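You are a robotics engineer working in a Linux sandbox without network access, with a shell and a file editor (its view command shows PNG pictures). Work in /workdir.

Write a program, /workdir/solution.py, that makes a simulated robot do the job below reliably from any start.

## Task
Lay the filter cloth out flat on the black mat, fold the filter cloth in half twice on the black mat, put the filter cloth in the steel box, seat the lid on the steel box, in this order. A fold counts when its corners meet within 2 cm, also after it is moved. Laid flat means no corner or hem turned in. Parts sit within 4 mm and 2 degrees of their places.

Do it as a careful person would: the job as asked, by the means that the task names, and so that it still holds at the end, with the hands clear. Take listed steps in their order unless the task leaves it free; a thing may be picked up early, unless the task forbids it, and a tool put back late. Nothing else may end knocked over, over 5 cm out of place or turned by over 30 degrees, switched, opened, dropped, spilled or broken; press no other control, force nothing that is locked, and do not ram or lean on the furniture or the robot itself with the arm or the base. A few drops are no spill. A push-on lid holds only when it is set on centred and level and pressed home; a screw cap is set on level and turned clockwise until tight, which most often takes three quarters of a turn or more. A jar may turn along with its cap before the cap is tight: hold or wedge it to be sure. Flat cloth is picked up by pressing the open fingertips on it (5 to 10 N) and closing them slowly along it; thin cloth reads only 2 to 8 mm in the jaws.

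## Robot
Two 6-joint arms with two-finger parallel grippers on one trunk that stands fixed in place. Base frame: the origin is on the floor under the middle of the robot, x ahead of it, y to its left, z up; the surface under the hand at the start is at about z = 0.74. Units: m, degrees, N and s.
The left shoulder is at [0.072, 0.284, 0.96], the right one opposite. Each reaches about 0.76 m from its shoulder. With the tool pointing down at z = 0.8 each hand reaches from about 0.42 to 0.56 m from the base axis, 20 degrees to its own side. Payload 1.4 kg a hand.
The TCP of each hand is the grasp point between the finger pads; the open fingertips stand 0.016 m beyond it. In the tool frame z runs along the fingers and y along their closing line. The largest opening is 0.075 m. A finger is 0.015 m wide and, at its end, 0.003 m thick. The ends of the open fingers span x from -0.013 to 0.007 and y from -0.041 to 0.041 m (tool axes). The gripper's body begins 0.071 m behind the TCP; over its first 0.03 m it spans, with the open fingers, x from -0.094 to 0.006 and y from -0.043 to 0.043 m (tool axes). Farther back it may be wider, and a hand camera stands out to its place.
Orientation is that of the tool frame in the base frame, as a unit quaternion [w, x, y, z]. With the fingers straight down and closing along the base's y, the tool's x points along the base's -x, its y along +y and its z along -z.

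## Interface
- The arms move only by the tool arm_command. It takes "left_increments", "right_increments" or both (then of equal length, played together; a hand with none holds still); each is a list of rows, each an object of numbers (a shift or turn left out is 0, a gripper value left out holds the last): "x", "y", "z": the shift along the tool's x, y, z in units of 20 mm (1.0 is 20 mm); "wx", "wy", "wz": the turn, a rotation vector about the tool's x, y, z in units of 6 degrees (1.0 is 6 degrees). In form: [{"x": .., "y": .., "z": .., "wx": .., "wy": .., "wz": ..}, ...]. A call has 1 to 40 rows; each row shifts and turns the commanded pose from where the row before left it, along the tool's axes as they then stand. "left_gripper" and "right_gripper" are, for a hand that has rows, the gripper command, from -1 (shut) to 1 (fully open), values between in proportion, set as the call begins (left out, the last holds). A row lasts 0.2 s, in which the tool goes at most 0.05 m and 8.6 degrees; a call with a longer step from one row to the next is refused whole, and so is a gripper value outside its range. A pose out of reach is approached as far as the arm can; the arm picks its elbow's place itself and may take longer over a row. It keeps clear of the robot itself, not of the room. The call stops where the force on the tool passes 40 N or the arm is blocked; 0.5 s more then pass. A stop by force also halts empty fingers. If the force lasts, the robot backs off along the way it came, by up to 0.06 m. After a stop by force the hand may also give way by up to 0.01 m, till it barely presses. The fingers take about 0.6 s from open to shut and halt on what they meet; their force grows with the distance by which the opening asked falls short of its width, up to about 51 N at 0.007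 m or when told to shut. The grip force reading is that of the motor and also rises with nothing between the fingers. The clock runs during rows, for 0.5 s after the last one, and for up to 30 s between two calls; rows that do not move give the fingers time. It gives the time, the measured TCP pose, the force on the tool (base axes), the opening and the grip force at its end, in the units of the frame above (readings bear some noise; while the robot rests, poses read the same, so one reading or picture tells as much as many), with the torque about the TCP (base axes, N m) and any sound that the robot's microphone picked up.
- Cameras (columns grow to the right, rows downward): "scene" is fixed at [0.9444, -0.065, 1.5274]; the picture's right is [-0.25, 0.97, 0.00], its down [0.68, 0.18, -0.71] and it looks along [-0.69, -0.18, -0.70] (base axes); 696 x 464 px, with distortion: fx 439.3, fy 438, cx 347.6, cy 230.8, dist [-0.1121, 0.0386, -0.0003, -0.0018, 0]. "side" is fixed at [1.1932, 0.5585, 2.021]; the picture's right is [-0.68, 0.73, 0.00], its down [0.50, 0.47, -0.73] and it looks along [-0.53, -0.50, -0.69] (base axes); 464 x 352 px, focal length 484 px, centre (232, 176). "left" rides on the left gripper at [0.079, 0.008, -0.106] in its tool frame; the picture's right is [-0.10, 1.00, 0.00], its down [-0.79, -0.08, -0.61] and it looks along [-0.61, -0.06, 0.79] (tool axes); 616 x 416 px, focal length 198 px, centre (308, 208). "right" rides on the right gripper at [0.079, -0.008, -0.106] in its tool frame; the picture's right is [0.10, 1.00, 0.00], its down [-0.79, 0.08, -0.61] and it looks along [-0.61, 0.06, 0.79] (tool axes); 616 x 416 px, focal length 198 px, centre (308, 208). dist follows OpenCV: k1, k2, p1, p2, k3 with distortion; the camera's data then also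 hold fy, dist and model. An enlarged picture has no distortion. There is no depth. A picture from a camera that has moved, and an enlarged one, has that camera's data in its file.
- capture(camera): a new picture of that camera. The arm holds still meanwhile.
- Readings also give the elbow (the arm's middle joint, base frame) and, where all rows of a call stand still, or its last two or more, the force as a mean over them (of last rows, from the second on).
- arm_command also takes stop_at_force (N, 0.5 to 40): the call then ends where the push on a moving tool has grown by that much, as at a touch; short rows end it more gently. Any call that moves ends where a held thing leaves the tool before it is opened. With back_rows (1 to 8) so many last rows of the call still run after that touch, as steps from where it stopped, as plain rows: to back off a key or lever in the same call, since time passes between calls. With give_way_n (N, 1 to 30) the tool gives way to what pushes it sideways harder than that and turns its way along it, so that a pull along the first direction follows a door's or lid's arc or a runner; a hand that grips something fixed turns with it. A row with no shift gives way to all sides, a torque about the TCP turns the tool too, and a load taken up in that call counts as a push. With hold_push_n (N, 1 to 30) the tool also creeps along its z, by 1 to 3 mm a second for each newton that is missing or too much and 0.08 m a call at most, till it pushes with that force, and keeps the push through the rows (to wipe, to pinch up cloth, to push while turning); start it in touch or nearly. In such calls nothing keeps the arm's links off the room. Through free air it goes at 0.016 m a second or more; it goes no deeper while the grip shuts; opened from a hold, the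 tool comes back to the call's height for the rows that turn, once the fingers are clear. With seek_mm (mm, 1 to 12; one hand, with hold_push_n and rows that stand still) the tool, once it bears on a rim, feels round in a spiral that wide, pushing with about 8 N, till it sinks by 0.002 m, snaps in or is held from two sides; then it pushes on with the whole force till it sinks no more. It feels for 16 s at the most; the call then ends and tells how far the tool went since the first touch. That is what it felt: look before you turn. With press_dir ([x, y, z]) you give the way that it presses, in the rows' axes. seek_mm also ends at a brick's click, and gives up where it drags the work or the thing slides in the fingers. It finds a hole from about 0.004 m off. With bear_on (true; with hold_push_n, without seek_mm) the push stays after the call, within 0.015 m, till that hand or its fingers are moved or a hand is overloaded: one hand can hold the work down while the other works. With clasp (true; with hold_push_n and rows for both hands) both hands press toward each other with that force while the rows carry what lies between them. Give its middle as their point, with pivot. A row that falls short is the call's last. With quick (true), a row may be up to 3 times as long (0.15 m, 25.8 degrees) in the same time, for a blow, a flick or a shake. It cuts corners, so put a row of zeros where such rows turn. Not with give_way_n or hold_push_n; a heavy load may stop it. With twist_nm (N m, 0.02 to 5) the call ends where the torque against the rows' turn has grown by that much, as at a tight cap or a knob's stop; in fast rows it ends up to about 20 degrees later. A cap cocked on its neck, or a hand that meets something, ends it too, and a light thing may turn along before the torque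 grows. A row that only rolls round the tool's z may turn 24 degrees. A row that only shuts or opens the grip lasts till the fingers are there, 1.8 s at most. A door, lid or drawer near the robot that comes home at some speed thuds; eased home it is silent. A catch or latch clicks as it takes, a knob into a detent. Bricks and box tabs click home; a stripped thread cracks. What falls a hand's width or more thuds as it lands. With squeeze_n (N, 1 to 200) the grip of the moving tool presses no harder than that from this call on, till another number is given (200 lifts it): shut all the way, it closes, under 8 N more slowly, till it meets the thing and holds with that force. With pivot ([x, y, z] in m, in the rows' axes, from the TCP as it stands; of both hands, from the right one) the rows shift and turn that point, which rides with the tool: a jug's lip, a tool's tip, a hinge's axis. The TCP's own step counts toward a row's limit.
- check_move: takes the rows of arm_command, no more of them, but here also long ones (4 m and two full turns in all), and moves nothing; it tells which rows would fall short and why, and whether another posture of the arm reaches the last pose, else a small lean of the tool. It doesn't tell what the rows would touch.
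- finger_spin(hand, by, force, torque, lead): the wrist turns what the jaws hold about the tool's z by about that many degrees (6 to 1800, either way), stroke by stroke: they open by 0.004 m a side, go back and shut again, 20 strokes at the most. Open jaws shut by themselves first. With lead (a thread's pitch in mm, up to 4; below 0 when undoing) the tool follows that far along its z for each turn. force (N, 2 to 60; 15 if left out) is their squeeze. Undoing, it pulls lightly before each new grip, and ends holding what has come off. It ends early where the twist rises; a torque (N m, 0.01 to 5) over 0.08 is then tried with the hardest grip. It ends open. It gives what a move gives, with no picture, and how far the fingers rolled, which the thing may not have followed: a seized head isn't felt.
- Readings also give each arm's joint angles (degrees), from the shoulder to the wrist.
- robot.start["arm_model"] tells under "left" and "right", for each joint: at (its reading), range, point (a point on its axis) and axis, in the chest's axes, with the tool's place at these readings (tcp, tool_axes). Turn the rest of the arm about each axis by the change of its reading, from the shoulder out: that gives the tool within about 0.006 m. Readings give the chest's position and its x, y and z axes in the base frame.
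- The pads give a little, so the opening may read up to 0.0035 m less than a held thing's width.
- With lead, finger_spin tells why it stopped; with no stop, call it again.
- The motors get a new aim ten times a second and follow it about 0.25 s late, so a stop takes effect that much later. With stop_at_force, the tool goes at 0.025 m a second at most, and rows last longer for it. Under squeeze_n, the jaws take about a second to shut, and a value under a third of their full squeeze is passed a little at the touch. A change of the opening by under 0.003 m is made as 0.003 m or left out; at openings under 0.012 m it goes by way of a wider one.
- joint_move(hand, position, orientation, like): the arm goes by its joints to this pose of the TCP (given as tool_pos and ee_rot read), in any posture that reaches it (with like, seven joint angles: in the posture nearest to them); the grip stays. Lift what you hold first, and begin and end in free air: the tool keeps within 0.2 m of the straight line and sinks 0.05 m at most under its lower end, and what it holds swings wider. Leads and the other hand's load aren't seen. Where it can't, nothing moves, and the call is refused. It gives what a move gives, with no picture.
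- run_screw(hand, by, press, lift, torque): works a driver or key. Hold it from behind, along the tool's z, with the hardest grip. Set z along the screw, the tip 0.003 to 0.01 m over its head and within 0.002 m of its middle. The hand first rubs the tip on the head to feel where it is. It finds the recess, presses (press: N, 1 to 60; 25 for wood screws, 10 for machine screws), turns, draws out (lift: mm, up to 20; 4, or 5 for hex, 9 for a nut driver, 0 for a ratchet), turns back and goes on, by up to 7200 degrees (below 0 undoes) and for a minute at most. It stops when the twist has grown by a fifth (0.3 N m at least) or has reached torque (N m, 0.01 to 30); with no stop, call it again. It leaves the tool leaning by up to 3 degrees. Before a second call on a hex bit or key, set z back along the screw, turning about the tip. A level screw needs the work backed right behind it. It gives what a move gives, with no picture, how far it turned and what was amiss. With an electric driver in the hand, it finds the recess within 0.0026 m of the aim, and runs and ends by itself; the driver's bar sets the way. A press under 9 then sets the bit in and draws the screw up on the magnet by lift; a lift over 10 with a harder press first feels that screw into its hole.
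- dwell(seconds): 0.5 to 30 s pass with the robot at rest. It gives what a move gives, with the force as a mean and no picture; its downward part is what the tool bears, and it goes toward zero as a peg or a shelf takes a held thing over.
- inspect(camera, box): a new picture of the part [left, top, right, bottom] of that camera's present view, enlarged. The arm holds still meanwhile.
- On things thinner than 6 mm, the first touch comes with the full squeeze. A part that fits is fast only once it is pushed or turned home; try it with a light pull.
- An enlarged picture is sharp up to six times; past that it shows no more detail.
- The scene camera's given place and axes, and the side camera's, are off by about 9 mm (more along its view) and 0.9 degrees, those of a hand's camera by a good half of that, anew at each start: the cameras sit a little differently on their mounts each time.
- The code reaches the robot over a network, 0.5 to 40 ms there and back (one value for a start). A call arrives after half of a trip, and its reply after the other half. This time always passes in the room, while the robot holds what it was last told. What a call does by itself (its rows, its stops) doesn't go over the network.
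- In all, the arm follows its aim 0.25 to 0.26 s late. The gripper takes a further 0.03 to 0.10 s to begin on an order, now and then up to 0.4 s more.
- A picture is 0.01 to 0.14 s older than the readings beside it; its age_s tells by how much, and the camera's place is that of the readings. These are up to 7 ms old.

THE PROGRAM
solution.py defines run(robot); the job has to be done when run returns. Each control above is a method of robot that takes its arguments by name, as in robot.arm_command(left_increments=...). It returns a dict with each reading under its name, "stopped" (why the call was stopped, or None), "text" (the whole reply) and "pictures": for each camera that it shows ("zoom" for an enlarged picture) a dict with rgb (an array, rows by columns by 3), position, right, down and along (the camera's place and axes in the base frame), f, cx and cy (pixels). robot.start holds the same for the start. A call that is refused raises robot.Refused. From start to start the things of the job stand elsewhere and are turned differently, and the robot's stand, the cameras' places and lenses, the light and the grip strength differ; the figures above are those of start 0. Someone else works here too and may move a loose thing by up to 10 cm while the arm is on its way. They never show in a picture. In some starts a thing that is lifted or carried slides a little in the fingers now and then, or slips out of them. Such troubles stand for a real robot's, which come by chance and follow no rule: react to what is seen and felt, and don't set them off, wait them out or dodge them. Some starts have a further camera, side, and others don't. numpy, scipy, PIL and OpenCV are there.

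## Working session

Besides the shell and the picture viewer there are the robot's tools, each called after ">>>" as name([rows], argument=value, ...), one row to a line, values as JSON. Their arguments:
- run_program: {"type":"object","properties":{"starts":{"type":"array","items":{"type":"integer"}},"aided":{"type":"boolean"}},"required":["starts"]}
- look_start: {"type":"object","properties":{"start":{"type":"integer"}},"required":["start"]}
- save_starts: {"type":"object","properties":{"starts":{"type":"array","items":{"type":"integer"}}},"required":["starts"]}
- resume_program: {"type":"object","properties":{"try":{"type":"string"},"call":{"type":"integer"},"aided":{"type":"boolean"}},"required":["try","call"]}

Start 0 reads:
time_s: 0.0
left_tool_pos: [0.265, -0.0558, 0.966]
left_ee_rot: [-0.001, 0.008, 1.0, -0.014]
left_wrist_force: [-0.3, 0.4, -0.1]
left_torque: [-0.02, -0.03, 0.01]
left_grip_width: 0.075
left_finger_force: 0.0
left_joint angles: [54.7, 37.4, 0.0, 58.0, 83.4, 89.0, 53.7]
left_elbow: [0.164, 0.1529, 1.17]
right_tool_pos: [0.1866, -0.6261, 0.9533]
right_ee_rot: [-0.009, 0.009, 1.0, 0.007]
right_wrist_force: [-0.5, 1.1, -0.4]
right_torque: [0.0, 0.0, 0.0]
right_grip_width: 0.075
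right_finger_force: 0.1
right_joint angles: [-62.2, 22.7, 0.0, 83.6, 74.9, 90.5, -61.2]
right_elbow: [0.117, -0.4081, 1.2039]
chest position: [0.0001, 0.0001, 0.9599]
chest axes: [[1.0, 0.0, 0.0], [0.0, 1.0, 0.0], [0.0, 0.0, 1.0]]
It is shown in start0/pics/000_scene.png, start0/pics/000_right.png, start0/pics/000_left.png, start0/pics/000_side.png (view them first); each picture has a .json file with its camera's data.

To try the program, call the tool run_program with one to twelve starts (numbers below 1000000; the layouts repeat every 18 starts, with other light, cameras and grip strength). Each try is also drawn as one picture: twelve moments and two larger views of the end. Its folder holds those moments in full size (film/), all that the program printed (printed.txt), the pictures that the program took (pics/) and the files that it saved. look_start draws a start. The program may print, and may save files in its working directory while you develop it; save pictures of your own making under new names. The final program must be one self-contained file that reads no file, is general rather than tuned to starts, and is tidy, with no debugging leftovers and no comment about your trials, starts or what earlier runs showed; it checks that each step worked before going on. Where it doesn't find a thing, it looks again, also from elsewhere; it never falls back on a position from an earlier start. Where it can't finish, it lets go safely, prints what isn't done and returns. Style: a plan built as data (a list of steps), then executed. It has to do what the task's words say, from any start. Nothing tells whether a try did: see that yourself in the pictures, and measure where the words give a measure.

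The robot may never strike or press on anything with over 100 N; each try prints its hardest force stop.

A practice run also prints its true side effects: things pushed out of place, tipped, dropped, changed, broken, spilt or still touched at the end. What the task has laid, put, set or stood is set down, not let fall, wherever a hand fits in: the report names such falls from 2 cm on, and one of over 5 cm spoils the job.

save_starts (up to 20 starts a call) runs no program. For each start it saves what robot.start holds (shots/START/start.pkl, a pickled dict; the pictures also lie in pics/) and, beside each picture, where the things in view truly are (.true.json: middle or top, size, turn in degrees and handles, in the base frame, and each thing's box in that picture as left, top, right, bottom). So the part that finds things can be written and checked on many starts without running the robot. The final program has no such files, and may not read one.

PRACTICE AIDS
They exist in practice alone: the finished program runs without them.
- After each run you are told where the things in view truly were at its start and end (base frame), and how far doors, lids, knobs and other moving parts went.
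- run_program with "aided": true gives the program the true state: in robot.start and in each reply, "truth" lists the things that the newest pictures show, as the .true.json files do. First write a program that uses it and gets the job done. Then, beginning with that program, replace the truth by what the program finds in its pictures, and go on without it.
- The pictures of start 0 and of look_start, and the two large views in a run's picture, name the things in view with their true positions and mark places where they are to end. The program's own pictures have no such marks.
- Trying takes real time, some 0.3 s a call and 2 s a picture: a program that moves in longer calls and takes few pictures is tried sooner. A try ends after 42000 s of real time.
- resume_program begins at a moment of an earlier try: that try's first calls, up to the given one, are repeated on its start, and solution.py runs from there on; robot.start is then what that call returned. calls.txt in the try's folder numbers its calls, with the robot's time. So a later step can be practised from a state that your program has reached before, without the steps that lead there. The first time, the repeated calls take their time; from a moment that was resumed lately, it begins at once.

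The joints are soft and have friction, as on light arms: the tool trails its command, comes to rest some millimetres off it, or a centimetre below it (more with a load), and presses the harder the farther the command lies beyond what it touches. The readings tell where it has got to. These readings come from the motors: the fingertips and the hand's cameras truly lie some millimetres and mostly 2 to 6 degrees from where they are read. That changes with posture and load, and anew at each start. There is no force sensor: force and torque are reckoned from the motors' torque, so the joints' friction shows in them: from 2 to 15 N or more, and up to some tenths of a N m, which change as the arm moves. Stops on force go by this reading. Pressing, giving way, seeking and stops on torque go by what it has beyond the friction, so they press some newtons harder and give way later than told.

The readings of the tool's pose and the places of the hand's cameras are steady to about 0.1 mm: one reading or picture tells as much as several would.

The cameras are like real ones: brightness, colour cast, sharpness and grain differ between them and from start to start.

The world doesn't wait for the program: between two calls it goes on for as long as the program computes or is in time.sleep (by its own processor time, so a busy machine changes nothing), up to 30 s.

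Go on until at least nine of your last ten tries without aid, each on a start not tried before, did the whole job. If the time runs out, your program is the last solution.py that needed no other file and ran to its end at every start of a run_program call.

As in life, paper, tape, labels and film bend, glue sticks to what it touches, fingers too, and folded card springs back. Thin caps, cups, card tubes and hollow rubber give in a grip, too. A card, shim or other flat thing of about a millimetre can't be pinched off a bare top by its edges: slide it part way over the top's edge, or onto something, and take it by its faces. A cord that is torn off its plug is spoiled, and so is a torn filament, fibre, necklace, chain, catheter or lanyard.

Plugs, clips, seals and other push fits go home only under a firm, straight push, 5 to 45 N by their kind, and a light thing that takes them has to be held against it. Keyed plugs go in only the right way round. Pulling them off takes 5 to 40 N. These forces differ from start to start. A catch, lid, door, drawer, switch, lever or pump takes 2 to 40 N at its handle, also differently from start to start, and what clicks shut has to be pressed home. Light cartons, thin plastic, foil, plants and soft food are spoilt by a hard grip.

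```bash
cd /workdir; ls -laR . | head -50; cat start0/pics/*.json; nproc; free -g; python3 -c "import numpy, scipy, cv2, PIL; print(numpy.__version__, scipy.__version__, cv2.__version__, PIL.__version__)"; python3 --version; pip list 2>/dev/null
```

```text
.:
total 16
drwxr-xr-x  4 agent agent 4096 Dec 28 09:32 .
drwxr-xr-x 22 root  root  4096 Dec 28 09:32 ..
drwxr-xr-x  2 agent agent 4096 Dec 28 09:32 pics
drwxr-xr-x  3 agent agent 4096 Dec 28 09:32 start0

./pics:
total 8
drwxr-xr-x 2 agent agent 4096 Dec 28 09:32 .
drwxr-xr-x 4 agent agent 4096 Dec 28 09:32 ..

./start0:
total 12
drwxr-xr-x 3 agent agent 4096 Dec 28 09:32 .
drwxr-xr-x 4 agent agent 4096 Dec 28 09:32 ..
drwxr-xr-x 2 agent agent 4096 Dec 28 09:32 pics

./start0/pics:
total 1336
drwxr-xr-x 2 agent agent   4096 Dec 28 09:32 .
drwxr-xr-x 3 agent agent   4096 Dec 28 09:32 ..
-rw-r--r-- 1 agent agent    200 Jan  1  1970 000_left.json
-rw-r--r-- 1 agent agent 291431 Jan  1  1970 000_left.png
-rw-r--r-- 1 agent agent    199 Jan  1  1970 000_right.json
-rw-r--r-- 1 agent agent 368248 Jan  1  1970 000_right.png
-rw-r--r-- 1 agent agent    277 Jan  1  1970 000_scene.json
-rw-r--r-- 1 agent agent 409828 Jan  1  1970 000_scene.png
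-rw-r--r-- 1 agent agent    195 Jan  1  1970 000_side.json
-rw-r--r-- 1 agent agent 265712 Jan  1  1970 000_side.png
{"position": [0.1858, -0.0435, 1.0716], "right": [0.114, 0.9932, -0.0267], "down": [0.7871, -0.0738, 0.6123], "along": [0.6061, -0.0909, -0.7902], "f": 197.7, "cx": 308.0, "cy": 208.0, "age_s": 0.031}{"position": [0.1084, -0.6349, 1.0606], "right": [-0.0796, 0.9967, 0.0159], "down": [0.7991, 0.0543, 0.5986], "along": [0.5958, 0.0604, -0.8009], "f": 197.7, "cx": 308.0, "cy": 208.0, "age_s": 0.014}{"position": [0.9444, -0.065, 1.5274], "right": [-0.2514, 0.9679, 0.0], "down": [0.6766, 0.1758, -0.715], "along": [-0.6921, -0.1798, -0.6991], "f": 439.3, "cx": 347.6, "cy": 230.8, "fy": 438.0, "dist": [-0.1121, 0.0386, -0.0003, -0.0018, 0], "model": "radial", "age_s": 0.111}{"position": [1.1932, 0.5585, 2.021], "right": [-0.6832, 0.7303, 0.0], "down": [0.5003, 0.468, -0.7284], "along": [-0.532, -0.4976, -0.6851], "f": 483.6, "cx": 232.0, "cy": 176.0, "age_s": 0.095}2
               total        used        free      shared  buff/cache   available
Mem:               3           0           3           0           0           3
Swap:              0           0           0
2.3.5 1.16.1 4.12.0 12.3.0
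Python 3.13.15
```

View /workdir/start0/pics/000_scene.png

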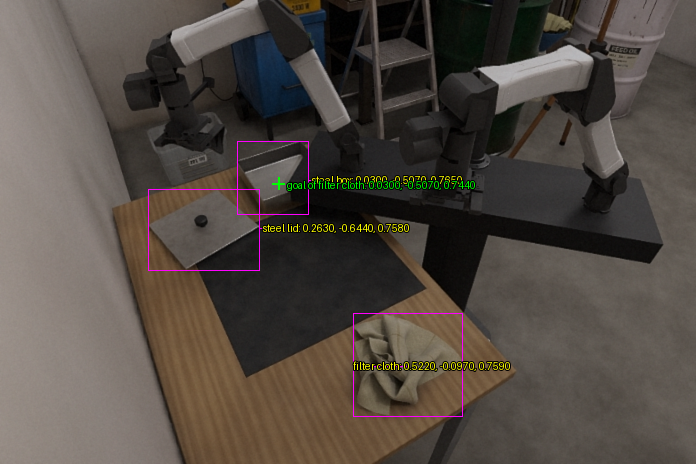

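View /workdir/start0/pics/000_right.png

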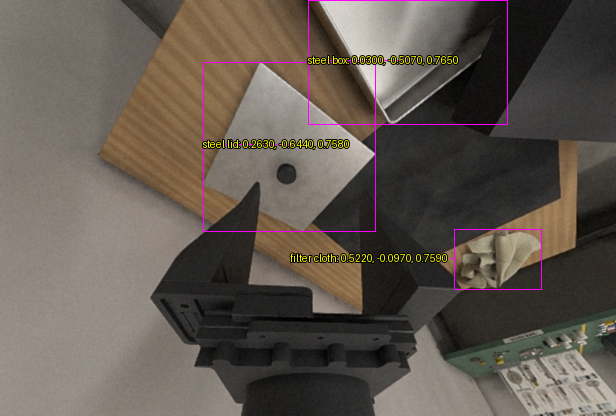

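View /workdir/start0/pics/000_left.png

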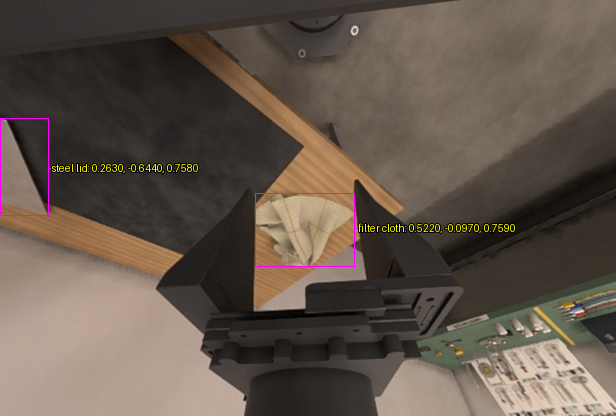

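View /workdir/start0/pics/000_side.png

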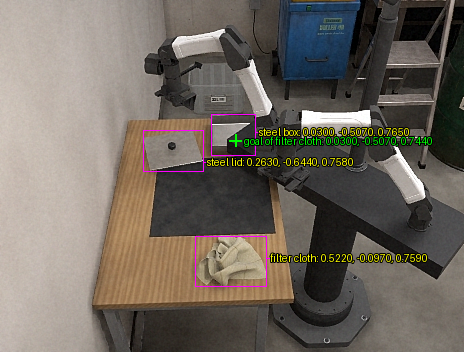

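>>> save_starts(starts=[0,1,2,3,4,5,6,7,8,9,10,11,12,13,14,15,16,17])

```text
shots/0: start.pkl, pics/000_scene.true.json, pics/000_right.true.json, pics/000_left.true.json, pics/000_side.true.json
shots/1: start.pkl, pics/000_scene.true.json, pics/000_right.true.json, pics/000_left.true.json, pics/000_side.true.json
shots/2: start.pkl, pics/000_scene.true.json, pics/000_right.true.json, pics/000_left.true.json, pics/000_side.true.json
shots/3: start.pkl, pics/000_scene.true.json, pics/000_right.true.json, pics/000_left.true.json, pics/000_side.true.json
shots/4: start.pkl, pics/000_scene.true.json, pics/000_right.true.json, pics/000_left.true.json, pics/000_side.true.json
shots/5: start.pkl, pics/000_scene.true.json, pics/000_right.true.json, pics/000_left.true.json, pics/000_side.true.json
shots/6: start.pkl, pics/000_scene.true.json, pics/000_right.true.json, pics/000_left.true.json, pics/000_side.true.json
shots/7: start.pkl, pics/000_scene.true.json, pics/000_right.true.json, pics/000_left.true.json, pics/000_side.true.json
shots/8: start.pkl, pics/000_scene.true.json, pics/000_right.true.json, pics/000_left.true.json, pics/000_side.true.json
shots/9: start.pkl, pics/000_scene.true.json, pics/000_right.true.json, pics/000_left.true.json, pics/000_side.true.json
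shots/10: start.pkl, pics/000_scene.true.json, pics/000_right.true.json, pics/000_left.true.json, pics/000_side.true.json
shots/11: start.pkl, pics/000_scene.true.json, pics/000_right.true.json, pics/000_left.true.json, pics/000_side.true.json
shots/12: start.pkl, pics/000_scene.true.json, pics/000_right.true.json, pics/000_left.true.json, pics/000_side.true.json
shots/13: start.pkl, pics/000_scene.true.json, pics/000_right.true.json, pics/000_left.true.json, pics/000_side.true.json
shots/14: start.pkl, pics/000_scene.true.json, pics/000_right.true.json, pics/000_left.true.json, pics/000_side.true.json
shots/15: start.pkl, pics/000_scene.true.json, pics/000_right.true.json, pics/000_left.true.json, pics/000_side.true.json
shots/16: start.pkl, pics/000_scene.true.json, pics/000_right.true.json, pics/000_left.true.json, pics/000_side.true.json
shots/17: start.pkl, pics/000_scene.true.json, pics/000_right.true.json, pics/000_left.true.json, pics/000_side.true.json
```

```bash
cd /workdir; ls -R shots/0; cat shots/0/pics/000_scene.true.json; echo; python3 -c "
import pickle
s=pickle.load(open('shots/0/start.pkl','rb'))
for k,v in s.items():
    if k=='pictures':
        for c,p in v.items(): print(c,{a:(b if a!='rgb' else b.shape) for a,b in p.items()})
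    else: print(k,repr(v))
"
```

```text
shots/0:
pics
start.pkl

shots/0/pics:
000_left.json
000_left.png
000_left.true.json
000_right.json
000_right.png
000_right.true.json
000_scene.json
000_scene.png
000_scene.true.json
000_side.json
000_side.png
000_side.true.json
{"time_s": 0.0, "things": [{"name": "filter cloth", "centre": [0.522, -0.097, 0.759], "corners": [[0.405, -0.119, 0.742], [0.455, -0.195, 0.741], [0.622, -0.085, 0.742], [0.476, 0.033, 0.741]], "top_z": 0.805, "own_corners": [[0.622, -0.085, 0.742], [0.492, -0.183, 0.746], [0.455, -0.195, 0.741], [0.476, 0.033, 0.741]], "lies_open": 0.28, "box": [353, 313, 462, 416]}, {"name": "black mat", "top": [0.325, -0.354, 0.742], "size": [0.4, 0.43], "yaw": -135.0}, {"name": "cloth box", "top": [0.03, -0.507, 0.744], "size": [0.2, 0.2], "yaw": -135.0}, {"name": "steel lid", "centre": [0.263, -0.644, 0.758], "size": [0.21, 0.21, 0.034], "yaw": 58.0, "tilt": 1, "foot_top_z": [0.74, 0.776], "box": [148, 189, 259, 270]}, {"name": "steel box", "centre": [0.03, -0.507, 0.765], "size": [0.206, 0.206, 0.05], "yaw": -135.0, "tilt": 0, "foot_top_z": [0.74, 0.79], "box": [237, 141, 308, 214]}]}
stopped None
text 'time_s: 0.0\nleft_tool_pos: [0.265, -0.0558, 0.966]\nleft_ee_rot: [-0.001, 0.008, 1.0, -0.014]\nleft_wrist_force: [-0.3, 0.4, -0.1]\nleft_torque: [-0.02, -0.03, 0.01]\nleft_grip_width: 0.075\nleft_finger_force: 0.0\nleft_joint angles: [54.7, 37.4, 0.0, 58.0, 83.4, 89.0, 53.7]\nleft_elbow: [0.164, 0.1529, 1.17]\nright_tool_pos: [0.1866, -0.6261, 0.9533]\nright_ee_rot: [-0.009, 0.009, 1.0, 0.007]\nright_wrist_force: [-0.5, 1.1, -0.4]\nright_torque: [0.0, 0.0, 0.0]\nright_grip_width: 0.075\nright_finger_force: 0.1\nright_joint angles: [-62.2, 22.7, 0.0, 83.6, 74.9, 90.5, -61.2]\nright_elbow: [0.117, -0.4081, 1.2039]\nchest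 position: [0.0001, 0.0001, 0.9599]\nchest axes: [[1.0, 0.0, 0.0], [0.0, 1.0, 0.0], [0.0, 0.0, 1.0]]'
time_s 0.0
left_tool_pos [0.265, -0.0558, 0.966]
left_ee_rot [-0.001, 0.008, 1.0, -0.014]
left_wrist_force [-0.3, 0.4, -0.1]
left_torque [-0.02, -0.03, 0.01]
left_grip_width 0.075
left_finger_force 0.0
left_joint angles [54.7, 37.4, 0.0, 58.0, 83.4, 89.0, 53.7]
left_elbow [0.164, 0.1529, 1.17]
right_tool_pos [0.1866, -0.6261, 0.9533]
right_ee_rot [-0.009, 0.009, 1.0, 0.007]
right_wrist_force [-0.5, 1.1, -0.4]
right_torque [0.0, 0.0, 0.0]
right_grip_width 0.075
right_finger_force 0.1
right_joint angles [-62.2, 22.7, 0.0, 83.6, 74.9, 90.5, -61.2]
right_elbow [0.117, -0.4081, 1.2039]
chest position [0.0001, 0.0001, 0.9599]
chest axes [[1.0, 0.0, 0.0], [0.0, 1.0, 0.0], [0.0, 0.0, 1.0]]
scene {'position': array([ 0.9444, -0.065 ,  1.5274]), 'right': array([-0.2514,  0.9679,  0.    ]), 'down': array([ 0.6766,  0.1758, -0.715 ]), 'along': array([-0.6921, -0.1798, -0.6991]), 'f': 439.3, 'cx': 347.6, 'cy': 230.8, 'fy': 438.0, 'dist': array([-0.1121,  0.0386, -0.0003, -0.0018,  0.    ]), 'model': 'radial', 'age_s': 0.111, 'rgb': (464, 696, 3)}
right {'position': array([ 0.1084, -0.6349,  1.0606]), 'right': array([-0.0796,  0.9967,  0.0159]), 'down': array([0.7991, 0.0543, 0.5986]), 'along': array([ 0.5958,  0.0604, -0.8009]), 'f': 197.7, 'cx': 308.0, 'cy': 208.0, 'age_s': 0.014, 'rgb': (416, 616, 3)}
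left {'position': array([ 0.1858, -0.0435,  1.0716]), 'right': array([ 0.114 ,  0.9932, -0.0267]), 'down': array([ 0.7871, -0.0738,  0.6123]), 'along': array([ 0.6061, -0.0909, -0.7902]), 'f': 197.7, 'cx': 308.0, 'cy': 208.0, 'age_s': 0.031, 'rgb': (416, 616, 3)}
side {'position': array([1.1932, 0.5585, 2.021 ]), 'right': array([-0.6832,  0.7303,  0.    ]), 'down': array([ 0.5003,  0.468 , -0.7284]), 'along': array([-0.532 , -0.4976, -0.6851]), 'f': 483.6, 'cx': 232.0, 'cy': 176.0, 'age_s': 0.095, 'rgb': (352, 464, 3)}
arm_model {'left': {'at': [54.66, 37.4, 0.0, 58.04, 83.36, 88.97, 53.74], 'range': [[-148.0, 173.0], [-88.0, 118.0], [0.0, 0.0], [2.0, 175.0], [-88.0, 88.0], [2.0, 178.0], [-118.0, 118.0]], 'point': [[0.06, 0.3, -0.0409], [0.0715, 0.2837, 0.0], [0.0715, 0.2837, 0.0], [0.1643, 0.1529, 0.2097], [0.3087, -0.0507, 0.2462], [0.3324, -0.0842, 0.173], [0.3095, -0.053, 0.1369]], 'axis': [[0.0, 0.0, -1.0], [0.8158, 0.5784, 0.0], [0.0, 0.0, 0.0], [0.8158, 0.5784, 0.0], [0.8158, 0.5784, 0.0], [0.5783, -0.8156, 0.0208], [0.0026, 0.0273, 0.9996]], 'slides': [False, False, False, False, False, False, False], 'tcp': [0.2651, -0.0558, 0.0061], 'tool_axes': [[-0.9999, 0.0163, 0.0022], [0.0162, 0.9995, -0.0274], [-0.0026, -0.0273, -0.9996]]}, 'right': {'at': [-62.18, 22.66, 0.0, 83.6, 74.92, 90.54, -61.17], 'range': [[-148.0, 173.0], [-88.0, 118.0], [0.0, 0.0], [2.0, 175.0], [-88.0, 88.0], [2.0, 178.0], [-118.0, 118.0]], 'point': [[0.06, -0.3, -0.0409], [0.0694, -0.3177, 0.0], [0.0694, -0.3177, 0.0], [0.1168, -0.4076, 0.2436], [0.2344, -0.6305, 0.2326], [0.2521, -0.6641, 0.1578], [0.2331, -0.6287, 0.1233]], 'axis': [[0.0, 0.0, 1.0], [0.8844, 0.4667, 0.0], [0.0, 0.0, 0.0], [0.8844, 0.4667, 0.0], [0.8844, 0.4667, 0.0], [-0.4666, 0.8842, 0.0207], [-0.018, 0.0139, -0.9997]], 'slides':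 [False, False, False, False, False, False, False], 'tcp': [0.1867, -0.6261, -0.0068], 'tool_axes': [[-0.9997, 0.0173, 0.0182], [0.0176, 0.9998, 0.0136], [-0.018, 0.0139, -0.9997]]}}
```

```bash
cd /workdir; mkdir -p dev; cat > dev/mont.py <<'E'
import pickle,numpy as np,cv2,json
for cam in ['scene']:
  for g in range(3):
    ims=[]
    for i in range(g*6,g*6+6):
        s=pickle.load(open(f'shots/{i}/start.pkl','rb'))
        im=s['pictures'][cam]['rgb'][:,:,::-1].copy()
        cv2.putText(im,str(i),(10,30),0,1,(0,0,255),2)
        ims.append(cv2.resize(im,(696,464)))
    cv2.imwrite(f'dev/m_{cam}{g}.png',np.vstack([np.hstack(ims[k:k+2]) for k in (0,2,4)]))
for i in range(18):
    s=pickle.load(open(f'shots/{i}/start.pkl','rb'))
    print(i,list(s['pictures']),s['pictures']['scene']['rgb'].shape,s['pictures']['scene']['position'],s['left_tool_pos'],s['right_tool_pos'])
    t=json.load(open(f'shots/{i}/pics/000_scene.true.json'))
    print('   ',t)
E
python3 dev/mont.py
```

```text
0 ['scene', 'right', 'left', 'side'] (464, 696, 3) [ 0.9444 -0.065   1.5274] [0.265, -0.0558, 0.966] [0.1866, -0.6261, 0.9533]
    {'time_s': 0.0, 'things': [{'name': 'filter cloth', 'centre': [0.522, -0.097, 0.759], 'corners': [[0.405, -0.119, 0.742], [0.455, -0.195, 0.741], [0.622, -0.085, 0.742], [0.476, 0.033, 0.741]], 'top_z': 0.805, 'own_corners': [[0.622, -0.085, 0.742], [0.492, -0.183, 0.746], [0.455, -0.195, 0.741], [0.476, 0.033, 0.741]], 'lies_open': 0.28, 'box': [353, 313, 462, 416]}, {'name': 'black mat', 'top': [0.325, -0.354, 0.742], 'size': [0.4, 0.43], 'yaw': -135.0}, {'name': 'cloth box', 'top': [0.03, -0.507, 0.744], 'size': [0.2, 0.2], 'yaw': -135.0}, {'name': 'steel lid', 'centre': [0.263, -0.644, 0.758], 'size': [0.21, 0.21, 0.034], 'yaw': 58.0, 'tilt': 1, 'foot_top_z':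 [0.74, 0.776], 'box': [148, 189, 259, 270]}, {'name': 'steel box', 'centre': [0.03, -0.507, 0.765], 'size': [0.206, 0.206, 0.05], 'yaw': -135.0, 'tilt': 0, 'foot_top_z': [0.74, 0.79], 'box': [237, 141, 308, 214]}]}
1 ['scene', 'right', 'left', 'side'] (464, 696, 3) [0.0703 1.0124 1.5541] [0.2723, 0.0411, 0.9919] [0.2226, -0.5021, 1.003]
    {'time_s': 0.0, 'things': [{'name': 'filter cloth', 'centre': [0.336, 0.196, 0.759], 'corners': [[0.354, 0.059, 0.743], [0.436, 0.235, 0.744], [0.277, 0.264, 0.764], [0.212, 0.218, 0.752]], 'top_z': 0.804, 'own_corners': [[0.384, 0.274, 0.742], [0.355, 0.116, 0.743], [0.354, 0.059, 0.743], [0.232, 0.208, 0.741]], 'lies_open': 0.28, 'box': [292, 297, 400, 366]}, {'name': 'black mat', 'top': [0.43, -0.07, 0.742], 'size': [0.4, 0.43], 'yaw': -90.0}, {'name': 'cloth box', 'top': [0.33, -0.387, 0.744], 'size': [0.2, 0.2], 'yaw': -90.0}, {'name': 'steel lid', 'centre': [0.659, -0.388, 0.757], 'size': [0.21, 0.21, 0.034], 'yaw': -176.0, 'tilt': 0, 'foot_top_z': [0.74, 0.774], 'box': [261, 169, 348, 209]}, {'name': 'steel box', 'centre': [0.33, -0.387, 0.765], 'size': [0.206, 0.206, 0.05], 'yaw': -90.0, 'tilt': 0, 'foot_top_z': [0.74, 0.79], 'box': [367, 176, 449, 232]}]}
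2 ['scene', 'right', 'left', 'side'] (464, 696, 3) [ 0.693  -0.8384  1.4595] [0.2666, 0.0497, 0.9632] [0.2319, -0.5008, 1.0211]
    {'time_s': 0.0, 'things': [{'name': 'filter cloth', 'centre': [0.433, 0.255, 0.755], 'corners': [[0.386, 0.148, 0.742], [0.523, 0.305, 0.741], [0.414, 0.347, 0.749], [0.308, 0.277, 0.741]], 'top_z': 0.788, 'own_corners': [[0.466, 0.332, 0.743], [0.505, 0.214, 0.741], [0.466, 0.142, 0.741], [0.308, 0.277, 0.741]], 'lies_open': 0.27, 'box': [357, 154, 423, 196]}, {'name': 'black mat', 'top': [0.53, -0.07, 0.742], 'size': [0.4, 0.43], 'yaw': -90.0}, {'name': 'cloth box', 'top': [0.43, -0.387, 0.744], 'size': [0.2, 0.2], 'yaw': -90.0}, {'name': 'steel lid', 'centre': [0.683, -0.403, 0.757], 'size': [0.21, 0.21, 0.034], 'yaw': -106.0, 'tilt': 0, 'foot_top_z': [0.74, 0.774], 'box': [345, 308, 490, 445]}, {'name': 'steel box', 'centre': [0.43, -0.387, 0.765], 'size': [0.206, 0.206, 0.05], 'yaw': -90.0, 'tilt': 0, 'foot_top_z': [0.74, 0.79], 'box': [237, 266, 367, 380]}]}
3 ['scene', 'right', 'left', 'side'] (464, 696, 3) [0.526  0.7567 1.4171] [0.3186, 0.1071, 0.9608] [0.232, -0.4969, 0.9573]
    {'time_s': 0.0, 'things': [{'name': 'filter cloth', 'centre': [0.426, 0.22, 0.758], 'corners': [[0.448, 0.093, 0.743], [0.52, 0.262, 0.744], [0.401, 0.299, 0.743], [0.313, 0.197, 0.744]], 'top_z': 0.803, 'own_corners': [[0.47, 0.3, 0.743], [0.491, 0.154, 0.742], [0.448, 0.093, 0.743], [0.374, 0.223, 0.744]], 'lies_open': 0.27, 'box': [309, 315, 417, 405]}, {'name': 'black mat', 'top': [0.53, -0.07, 0.742], 'size': [0.4, 0.43], 'yaw': -90.0}, {'name': 'cloth box', 'top': [0.43, -0.387, 0.744], 'size': [0.2, 0.2], 'yaw': -90.0}, {'name': 'steel lid', 'centre': [0.705, -0.352, 0.758], 'size': [0.21, 0.21, 0.034], 'yaw': -28.0, 'tilt': 1, 'foot_top_z': [0.74,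 0.777], 'box': [165, 182, 272, 234]}, {'name': 'steel box', 'centre': [0.43, -0.387, 0.765], 'size': [0.206, 0.206, 0.05], 'yaw': -90.0, 'tilt': 0, 'foot_top_z': [0.74, 0.79], 'box': [281, 160, 363, 216]}]}
4 ['scene', 'right', 'left', 'side'] (464, 696, 3) [0.534  0.5079 1.6789] [0.2682, 0.0617, 0.9619] [0.2326, -0.4927, 0.9568]
    {'time_s': 0.0, 'things': [{'name': 'filter cloth', 'centre': [0.426, 0.224, 0.759], 'corners': [[0.457, 0.109, 0.743], [0.521, 0.26, 0.744], [0.333, 0.281, 0.745], [0.319, 0.193, 0.743]], 'top_z': 0.8, 'own_corners': [[0.469, 0.3, 0.742], [0.477, 0.153, 0.749], [0.457, 0.109, 0.743], [0.357, 0.251, 0.741]], 'lies_open': 0.27, 'box': [332, 309, 417, 394]}, {'name': 'black mat', 'top': [0.53, -0.07, 0.742], 'size': [0.4, 0.43], 'yaw': -90.0}, {'name': 'cloth box', 'top': [0.43, -0.387, 0.744], 'size': [0.2, 0.2], 'yaw': -90.0}, {'name': 'steel lid', 'centre': [0.706, -0.343, 0.758], 'size': [0.21, 0.21, 0.034], 'yaw': 3.0, 'tilt': 1, 'foot_top_z': [0.74, 0.776], 'box': [195, 161, 272, 227]}, {'name': 'steel box', 'centre': [0.43, -0.387, 0.765], 'size': [0.206, 0.206, 0.05], 'yaw': -90.0, 'tilt': 0, 'foot_top_z': [0.74, 0.79], 'box': [282, 130, 360, 198]}]}
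5 ['scene', 'right', 'left', 'side'] (464, 696, 3) [ 0.6392 -0.6494  1.6755] [0.3201, 0.1026, 0.9604] [0.3034, -0.5449, 0.9603]
    {'time_s': 0.0, 'things': [{'name': 'filter cloth', 'centre': [0.428, 0.245, 0.755], 'corners': [[0.464, 0.128, 0.743], [0.513, 0.295, 0.741], [0.344, 0.312, 0.741], [0.296, 0.257, 0.741]], 'top_z': 0.794, 'own_corners': [[0.451, 0.319, 0.742], [0.494, 0.209, 0.741], [0.464, 0.128, 0.743], [0.287, 0.281, 0.741]], 'lies_open': 0.29, 'box': [376, 161, 441, 211]}, {'name': 'black mat', 'top': [0.48, -0.02, 0.742], 'size': [0.4, 0.43], 'yaw': -90.0}, {'name': 'cloth box', 'top': [0.38, -0.337, 0.744], 'size': [0.2, 0.2], 'yaw': -90.0}, {'name': 'steel lid', 'centre': [0.647, -0.348, 0.757], 'size': [0.21, 0.21, 0.034], 'yaw': 171.0, 'tilt': 0, 'foot_top_z': [0.74, 0.774], 'box': [344, 322, 469, 449]}, {'name': 'steel box', 'centre': [0.38, -0.337, 0.765], 'size': [0.206, 0.206, 0.05], 'yaw': -90.0, 'tilt': 0, 'foot_top_z': [0.74, 0.79], 'box': [248, 272, 364, 384]}]}
6 ['scene', 'right', 'left', 'side'] (464, 696, 3) [0.5709 0.7759 1.3912] [0.2927, 0.1691, 0.9956] [0.2671, -0.4556, 0.9568]
    {'time_s': 0.0, 'things': [{'name': 'filter cloth', 'centre': [0.353, 0.289, 0.758], 'corners': [[0.376, 0.162, 0.743], [0.455, 0.319, 0.741], [0.263, 0.355, 0.741], [0.243, 0.266, 0.741]], 'top_z': 0.803, 'own_corners': [[0.412, 0.364, 0.743], [0.411, 0.233, 0.743], [0.376, 0.162, 0.743], [0.263, 0.355, 0.741]], 'lies_open': 0.29, 'box': [328, 306, 439, 395]}, {'name': 'black mat', 'top': [0.43, 0.03, 0.742], 'size': [0.4, 0.43], 'yaw': -90.0}, {'name': 'cloth box', 'top': [0.33, -0.287, 0.744], 'size': [0.2, 0.2], 'yaw': -90.0}, {'name': 'steel lid', 'centre': [0.618, -0.231, 0.758], 'size': [0.21, 0.21, 0.034], 'yaw': -104.0, 'tilt': 1, 'foot_top_z': [0.74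, 0.777], 'box': [158, 201, 254, 250]}, {'name': 'steel box', 'centre': [0.33, -0.287, 0.765], 'size': [0.206, 0.206, 0.05], 'yaw': -90.0, 'tilt': 0, 'foot_top_z': [0.74, 0.79], 'box': [268, 164, 357, 223]}]}
7 ['scene', 'right', 'left', 'side'] (464, 696, 3) [0.647  0.7263 1.4443] [0.3061, 0.1281, 0.9617] [0.2667, -0.4589, 0.9944]
    {'time_s': 0.0, 'things': [{'name': 'filter cloth', 'centre': [0.343, 0.367, 0.756], 'corners': [[0.237, 0.323, 0.742], [0.404, 0.249, 0.741], [0.415, 0.446, 0.744], [0.205, 0.378, 0.741]], 'top_z': 0.798, 'own_corners': [[0.364, 0.458, 0.742], [0.421, 0.341, 0.741], [0.404, 0.249, 0.741], [0.205, 0.378, 0.741]], 'lies_open': 0.3, 'box': [353, 322, 475, 426]}, {'name': 'black mat', 'top': [0.43, 0.03, 0.742], 'size': [0.4, 0.43], 'yaw': -90.0}, {'name': 'cloth box', 'top': [0.33, -0.287, 0.744], 'size': [0.2, 0.2], 'yaw': -90.0}, {'name': 'steel lid', 'centre': [0.623, -0.29, 0.757], 'size': [0.21, 0.21, 0.034], 'yaw': -103.0, 'tilt': 0, 'foot_top_z': [0.74, 0.774], 'box': [148, 193, 232, 250]}, {'name': 'steel box', 'centre': [0.33, -0.287, 0.765], 'size': [0.206, 0.206, 0.05], 'yaw': -90.0, 'tilt': 0, 'foot_top_z': [0.74, 0.79], 'box': [250, 157, 341, 223]}]}
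8 ['scene', 'right', 'left', 'side'] (464, 696, 3) [ 0.533  -0.8239  1.4105] [0.3412, 0.2031, 0.9596] [0.2667, -0.454, 0.9582]
    {'time_s': 0.0, 'things': [{'name': 'filter cloth', 'centre': [0.433, 0.312, 0.757], 'corners': [[0.479, 0.2, 0.743], [0.528, 0.361, 0.744], [0.386, 0.384, 0.744], [0.328, 0.275, 0.743]], 'top_z': 0.791, 'own_corners': [[0.473, 0.395, 0.742], [0.509, 0.26, 0.744], [0.479, 0.2, 0.743], [0.339, 0.329, 0.741]], 'lies_open': 0.28, 'box': [283, 161, 357, 206]}, {'name': 'black mat', 'top': [0.48, 0.03, 0.742], 'size': [0.4, 0.43], 'yaw': -90.0}, {'name': 'cloth box', 'top': [0.38, -0.287, 0.744], 'size': [0.2, 0.2], 'yaw': -90.0}, {'name': 'steel lid', 'centre': [0.678, -0.251, 0.758], 'size': [0.21, 0.21, 0.034], 'yaw': -132.0, 'tilt': 1, 'foot_top_z': [0.74, 0.776], 'box': [356, 282, 512, 407]}, {'name': 'steel box', 'centre': [0.38, -0.287, 0.765], 'size': [0.206, 0.206, 0.05], 'yaw': -90.0, 'tilt': 0, 'foot_top_z': [0.74, 0.79], 'box': [197, 293, 333, 402]}]}
9 ['scene', 'right', 'left', 'side'] (464, 696, 3) [ 0.4478 -0.7126  1.5677] [0.3481, 0.1891, 0.9606] [0.2676, -0.4534, 1.0085]
    {'time_s': 0.0, 'things': [{'name': 'filter cloth', 'centre': [0.445, 0.262, 0.756], 'corners': [[0.389, 0.145, 0.772], [0.543, 0.158, 0.743], [0.498, 0.367, 0.741], [0.356, 0.287, 0.741]], 'top_z': 0.793, 'own_corners': [[0.444, 0.374, 0.742], [0.499, 0.254, 0.782], [0.543, 0.158, 0.743], [0.38, 0.189, 0.743]], 'lies_open': 0.33, 'box': [281, 152, 350, 211]}, {'name': 'black mat', 'top': [0.53, 0.03, 0.742], 'size': [0.4, 0.43], 'yaw': -90.0}, {'name': 'cloth box', 'top': [0.43, -0.287, 0.744], 'size': [0.2, 0.2], 'yaw': -90.0}, {'name': 'steel lid', 'centre': [0.73, -0.211, 0.758], 'size': [0.21, 0.21, 0.034], 'yaw': -68.0, 'tilt': 1, 'foot_top_z': [0.74, 0.776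], 'box': [386, 256, 514, 362]}, {'name': 'steel box', 'centre': [0.43, -0.287, 0.765], 'size': [0.206, 0.206, 0.05], 'yaw': -90.0, 'tilt': 0, 'foot_top_z': [0.74, 0.79], 'box': [270, 294, 378, 402]}]}
10 ['scene', 'right', 'left', 'side'] (464, 696, 3) [ 0.6668 -0.63    1.5987] [0.3125, 0.1236, 0.9605] [0.266, -0.4537, 0.9604]
    {'time_s': 0.0, 'things': [{'name': 'filter cloth', 'centre': [0.313, 0.327, 0.757], 'corners': [[0.375, 0.209, 0.743], [0.389, 0.396, 0.741], [0.286, 0.418, 0.746], [0.196, 0.298, 0.76]], 'top_z': 0.794, 'own_corners': [[0.341, 0.419, 0.743], [0.386, 0.278, 0.741], [0.375, 0.209, 0.743], [0.198, 0.303, 0.741]], 'lies_open': 0.27, 'box': [332, 148, 400, 200]}, {'name': 'black mat', 'top': [0.43, 0.03, 0.742], 'size': [0.4, 0.43], 'yaw': -90.0}, {'name': 'cloth box', 'top': [0.33, -0.287, 0.744], 'size': [0.2, 0.2], 'yaw': -90.0}, {'name': 'steel lid', 'centre': [0.639, -0.254, 0.758], 'size': [0.21, 0.21, 0.034], 'yaw': 104.0, 'tilt': 1, 'foot_top_z': [0.74, 0.776], 'box': [353, 323, 463, 435]}, {'name': 'steel box', 'centre': [0.33, -0.287, 0.765], 'size': [0.206, 0.206, 0.05], 'yaw': -90.0, 'tilt': 0, 'foot_top_z': [0.74, 0.79], 'box': [204, 275, 333, 394]}]}
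11 ['scene', 'right', 'left', 'side'] (464, 696, 3) [0.4354 0.7544 1.3976] [0.2675, 0.0663, 0.9608] [0.2512, -0.4783, 1.0048]
    {'time_s': 0.0, 'things': [{'name': 'filter cloth', 'centre': [0.369, 0.231, 0.762], 'corners': [[0.39, 0.112, 0.743], [0.454, 0.267, 0.741], [0.286, 0.283, 0.744], [0.311, 0.125, 0.748]], 'top_z': 0.805, 'own_corners': [[0.409, 0.295, 0.741], [0.392, 0.155, 0.743], [0.39, 0.112, 0.743], [0.322, 0.284, 0.741]], 'lies_open': 0.23, 'box': [292, 295, 393, 376]}, {'name': 'black mat', 'top': [0.43, -0.02, 0.742], 'size': [0.4, 0.43], 'yaw': -90.0}, {'name': 'cloth box', 'top': [0.33, -0.337, 0.744], 'size': [0.2, 0.2], 'yaw': -90.0}, {'name': 'steel lid', 'centre': [0.581, -0.254, 0.758], 'size': [0.21, 0.21, 0.034], 'yaw': -78.0, 'tilt': 1, 'foot_top_z': [0.74, 0.777], 'box': [192, 186, 283, 242]}, {'name': 'steel box', 'centre': [0.33, -0.337, 0.765], 'size': [0.206, 0.206, 0.05], 'yaw': -90.0, 'tilt': 0, 'foot_top_z': [0.74, 0.79], 'box': [285, 159, 365, 213]}]}
12 ['scene', 'right', 'left', 'side'] (464, 696, 3) [0.6845 0.8781 1.8001] [0.2638, 0.0619, 0.9629] [0.2498, -0.4829, 0.9573]
    {'time_s': 0.0, 'things': [{'name': 'filter cloth', 'centre': [0.421, 0.213, 0.758], 'corners': [[0.329, 0.145, 0.752], [0.506, 0.154, 0.751], [0.45, 0.327, 0.742], [0.332, 0.257, 0.741]], 'top_z': 0.789, 'own_corners': [[0.411, 0.322, 0.744], [0.511, 0.198, 0.753], [0.506, 0.154, 0.751], [0.361, 0.16, 0.743]], 'lies_open': 0.28, 'box': [323, 294, 413, 386]}, {'name': 'black mat', 'top': [0.48, -0.02, 0.742], 'size': [0.4, 0.43], 'yaw': -90.0}, {'name': 'cloth box', 'top': [0.38, -0.337, 0.744], 'size': [0.2, 0.2], 'yaw': -90.0}, {'name': 'steel lid', 'centre': [0.667, -0.355, 0.757], 'size': [0.21, 0.21, 0.034], 'yaw': -13.0, 'tilt': 0, 'foot_top_z': [0.74,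 0.774], 'box': [174, 175, 254, 231]}, {'name': 'steel box', 'centre': [0.38, -0.337, 0.765], 'size': [0.206, 0.206, 0.05], 'yaw': -90.0, 'tilt': 0, 'foot_top_z': [0.74, 0.79], 'box': [272, 145, 361, 215]}]}
13 ['scene', 'right', 'left', 'side'] (464, 696, 3) [ 0.5993 -0.5763  1.6578] [0.2649, 0.0583, 0.9849] [0.2505, -0.4779, 0.9874]
    {'time_s': 0.0, 'things': [{'name': 'filter cloth', 'centre': [0.429, 0.252, 0.758], 'corners': [[0.467, 0.133, 0.743], [0.516, 0.302, 0.741], [0.411, 0.334, 0.746], [0.325, 0.224, 0.76]], 'top_z': 0.793, 'own_corners': [[0.464, 0.34, 0.743], [0.502, 0.197, 0.741], [0.467, 0.133, 0.743], [0.354, 0.272, 0.741]], 'lies_open': 0.25, 'box': [388, 154, 456, 210]}, {'name': 'black mat', 'top': [0.48, -0.02, 0.742], 'size': [0.4, 0.43], 'yaw': -90.0}, {'name': 'cloth box', 'top': [0.38, -0.337, 0.744], 'size': [0.2, 0.2], 'yaw': -90.0}, {'name': 'steel lid', 'centre': [0.643, -0.302, 0.758], 'size': [0.21, 0.21, 0.034], 'yaw': -8.0, 'tilt': 1, 'foot_top_z': [0.74, 0.776], 'box': [359, 315, 489, 450]}, {'name': 'steel box', 'centre': [0.38, -0.337, 0.765], 'size': [0.206, 0.206, 0.05], 'yaw': -90.0, 'tilt': 0, 'foot_top_z': [0.74, 0.79], 'box': [248, 280, 372, 401]}]}
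14 ['scene', 'right', 'left', 'side'] (464, 696, 3) [ 0.546  -0.6708  1.6136] [0.2736, 0.0254, 0.9618] [0.2241, -0.5049, 1.0297]
    {'time_s': 0.0, 'things': [{'name': 'filter cloth', 'centre': [0.302, 0.295, 0.757], 'corners': [[0.278, 0.179, 0.754], [0.377, 0.239, 0.759], [0.348, 0.389, 0.743], [0.181, 0.284, 0.742]], 'top_z': 0.789, 'own_corners': [[0.348, 0.389, 0.743], [0.377, 0.239, 0.759], [0.358, 0.192, 0.741], [0.203, 0.298, 0.741]], 'lies_open': 0.29, 'box': [324, 128, 381, 171]}, {'name': 'black mat', 'top': [0.43, -0.07, 0.742], 'size': [0.4, 0.43], 'yaw': -90.0}, {'name': 'cloth box', 'top': [0.33, -0.387, 0.744], 'size': [0.2, 0.2], 'yaw': -90.0}, {'name': 'steel lid', 'centre': [0.608, -0.395, 0.757], 'size': [0.21, 0.21, 0.034], 'yaw': 176.0, 'tilt': 0, 'foot_top_z': [0.74, 0.774], 'box': [351, 309, 460, 423]}, {'name': 'steel box', 'centre': [0.33, -0.387, 0.765], 'size': [0.206, 0.206, 0.05], 'yaw': -90.0, 'tilt': 0, 'foot_top_z': [0.74, 0.79], 'box': [235, 278, 346, 383]}]}
15 ['scene', 'right', 'left', 'side'] (464, 696, 3) [0.6724 0.6428 1.4927] [0.2714, 0.0488, 0.9611] [0.2278, -0.5055, 1.0224]
    {'time_s': 0.0, 'things': [{'name': 'filter cloth', 'centre': [0.392, 0.264, 0.757], 'corners': [[0.408, 0.143, 0.741], [0.481, 0.305, 0.744], [0.373, 0.332, 0.748], [0.333, 0.167, 0.743]], 'top_z': 0.796, 'own_corners': [[0.423, 0.333, 0.742], [0.46, 0.213, 0.741], [0.408, 0.143, 0.741], [0.335, 0.298, 0.741]], 'lies_open': 0.22, 'box': [354, 322, 445, 413]}, {'name': 'black mat', 'top': [0.48, -0.07, 0.742], 'size': [0.4, 0.43], 'yaw': -90.0}, {'name': 'cloth box', 'top': [0.38, -0.387, 0.744], 'size': [0.2, 0.2], 'yaw': -90.0}, {'name': 'steel lid', 'centre': [0.644, -0.39, 0.757], 'size': [0.21, 0.21, 0.034], 'yaw': 85.0, 'tilt': 0, 'foot_top_z': [0.74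, 0.774], 'box': [156, 187, 240, 250]}, {'name': 'steel box', 'centre': [0.38, -0.387, 0.765], 'size': [0.206, 0.206, 0.05], 'yaw': -90.0, 'tilt': 0, 'foot_top_z': [0.74, 0.79], 'box': [242, 155, 334, 222]}]}
16 ['scene', 'right', 'left', 'side'] (464, 696, 3) [0.6349 0.7465 1.3975] [0.2672, 0.0746, 1.001] [0.2331, -0.4937, 0.9756]
    {'time_s': 0.0, 'things': [{'name': 'filter cloth', 'centre': [0.434, 0.249, 0.758], 'corners': [[0.49, 0.14, 0.741], [0.522, 0.322, 0.742], [0.468, 0.357, 0.743], [0.317, 0.202, 0.742]], 'top_z': 0.793, 'own_corners': [[0.468, 0.357, 0.743], [0.511, 0.201, 0.761], [0.49, 0.14, 0.741], [0.357, 0.204, 0.741]], 'lies_open': 0.29, 'box': [329, 316, 432, 428]}, {'name': 'black mat', 'top': [0.53, -0.07, 0.742], 'size': [0.4, 0.43], 'yaw': -90.0}, {'name': 'cloth box', 'top': [0.43, -0.387, 0.744], 'size': [0.2, 0.2], 'yaw': -90.0}, {'name': 'steel lid', 'centre': [0.686, -0.363, 0.758], 'size': [0.21, 0.21, 0.034], 'yaw': -103.0, 'tilt': 1, 'foot_top_z': [0.74, 0.776], 'box': [161, 192, 254, 238]}, {'name': 'steel box', 'centre': [0.43, -0.387, 0.765], 'size': [0.206, 0.206, 0.05], 'yaw': -90.0, 'tilt': 0, 'foot_top_z': [0.74, 0.79], 'box': [260, 161, 349, 220]}]}
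17 ['scene', 'right', 'left', 'side'] (464, 696, 3) [0.6694 0.5068 1.6579] [0.2582, 0.091, 0.9968] [0.2649, -0.4527, 0.9579]
    {'time_s': 0.0, 'things': [{'name': 'filter cloth', 'centre': [0.399, 0.304, 0.757], 'corners': [[0.298, 0.242, 0.742], [0.479, 0.201, 0.743], [0.455, 0.384, 0.746], [0.255, 0.291, 0.741]], 'top_z': 0.793, 'own_corners': [[0.391, 0.382, 0.743], [0.477, 0.292, 0.741], [0.479, 0.201, 0.743], [0.255, 0.291, 0.741]], 'lies_open': 0.29, 'box': [337, 295, 430, 377]}, {'name': 'black mat', 'top': [0.48, 0.03, 0.742], 'size': [0.4, 0.43], 'yaw': -90.0}, {'name': 'cloth box', 'top': [0.38, -0.287, 0.744], 'size': [0.2, 0.2], 'yaw': -90.0}, {'name': 'steel lid', 'centre': [0.642, -0.254, 0.758], 'size': [0.21, 0.21, 0.034], 'yaw': -76.0, 'tilt': 1, 'foot_top_z': [0.74, 0.776], 'box': [153, 184, 255, 269]}, {'name': 'steel box', 'centre': [0.38, -0.287, 0.765], 'size': [0.206, 0.206, 0.05], 'yaw': -90.0, 'tilt': 0, 'foot_top_z': [0.74, 0.79], 'box': [232, 138, 323, 216]}]}
```

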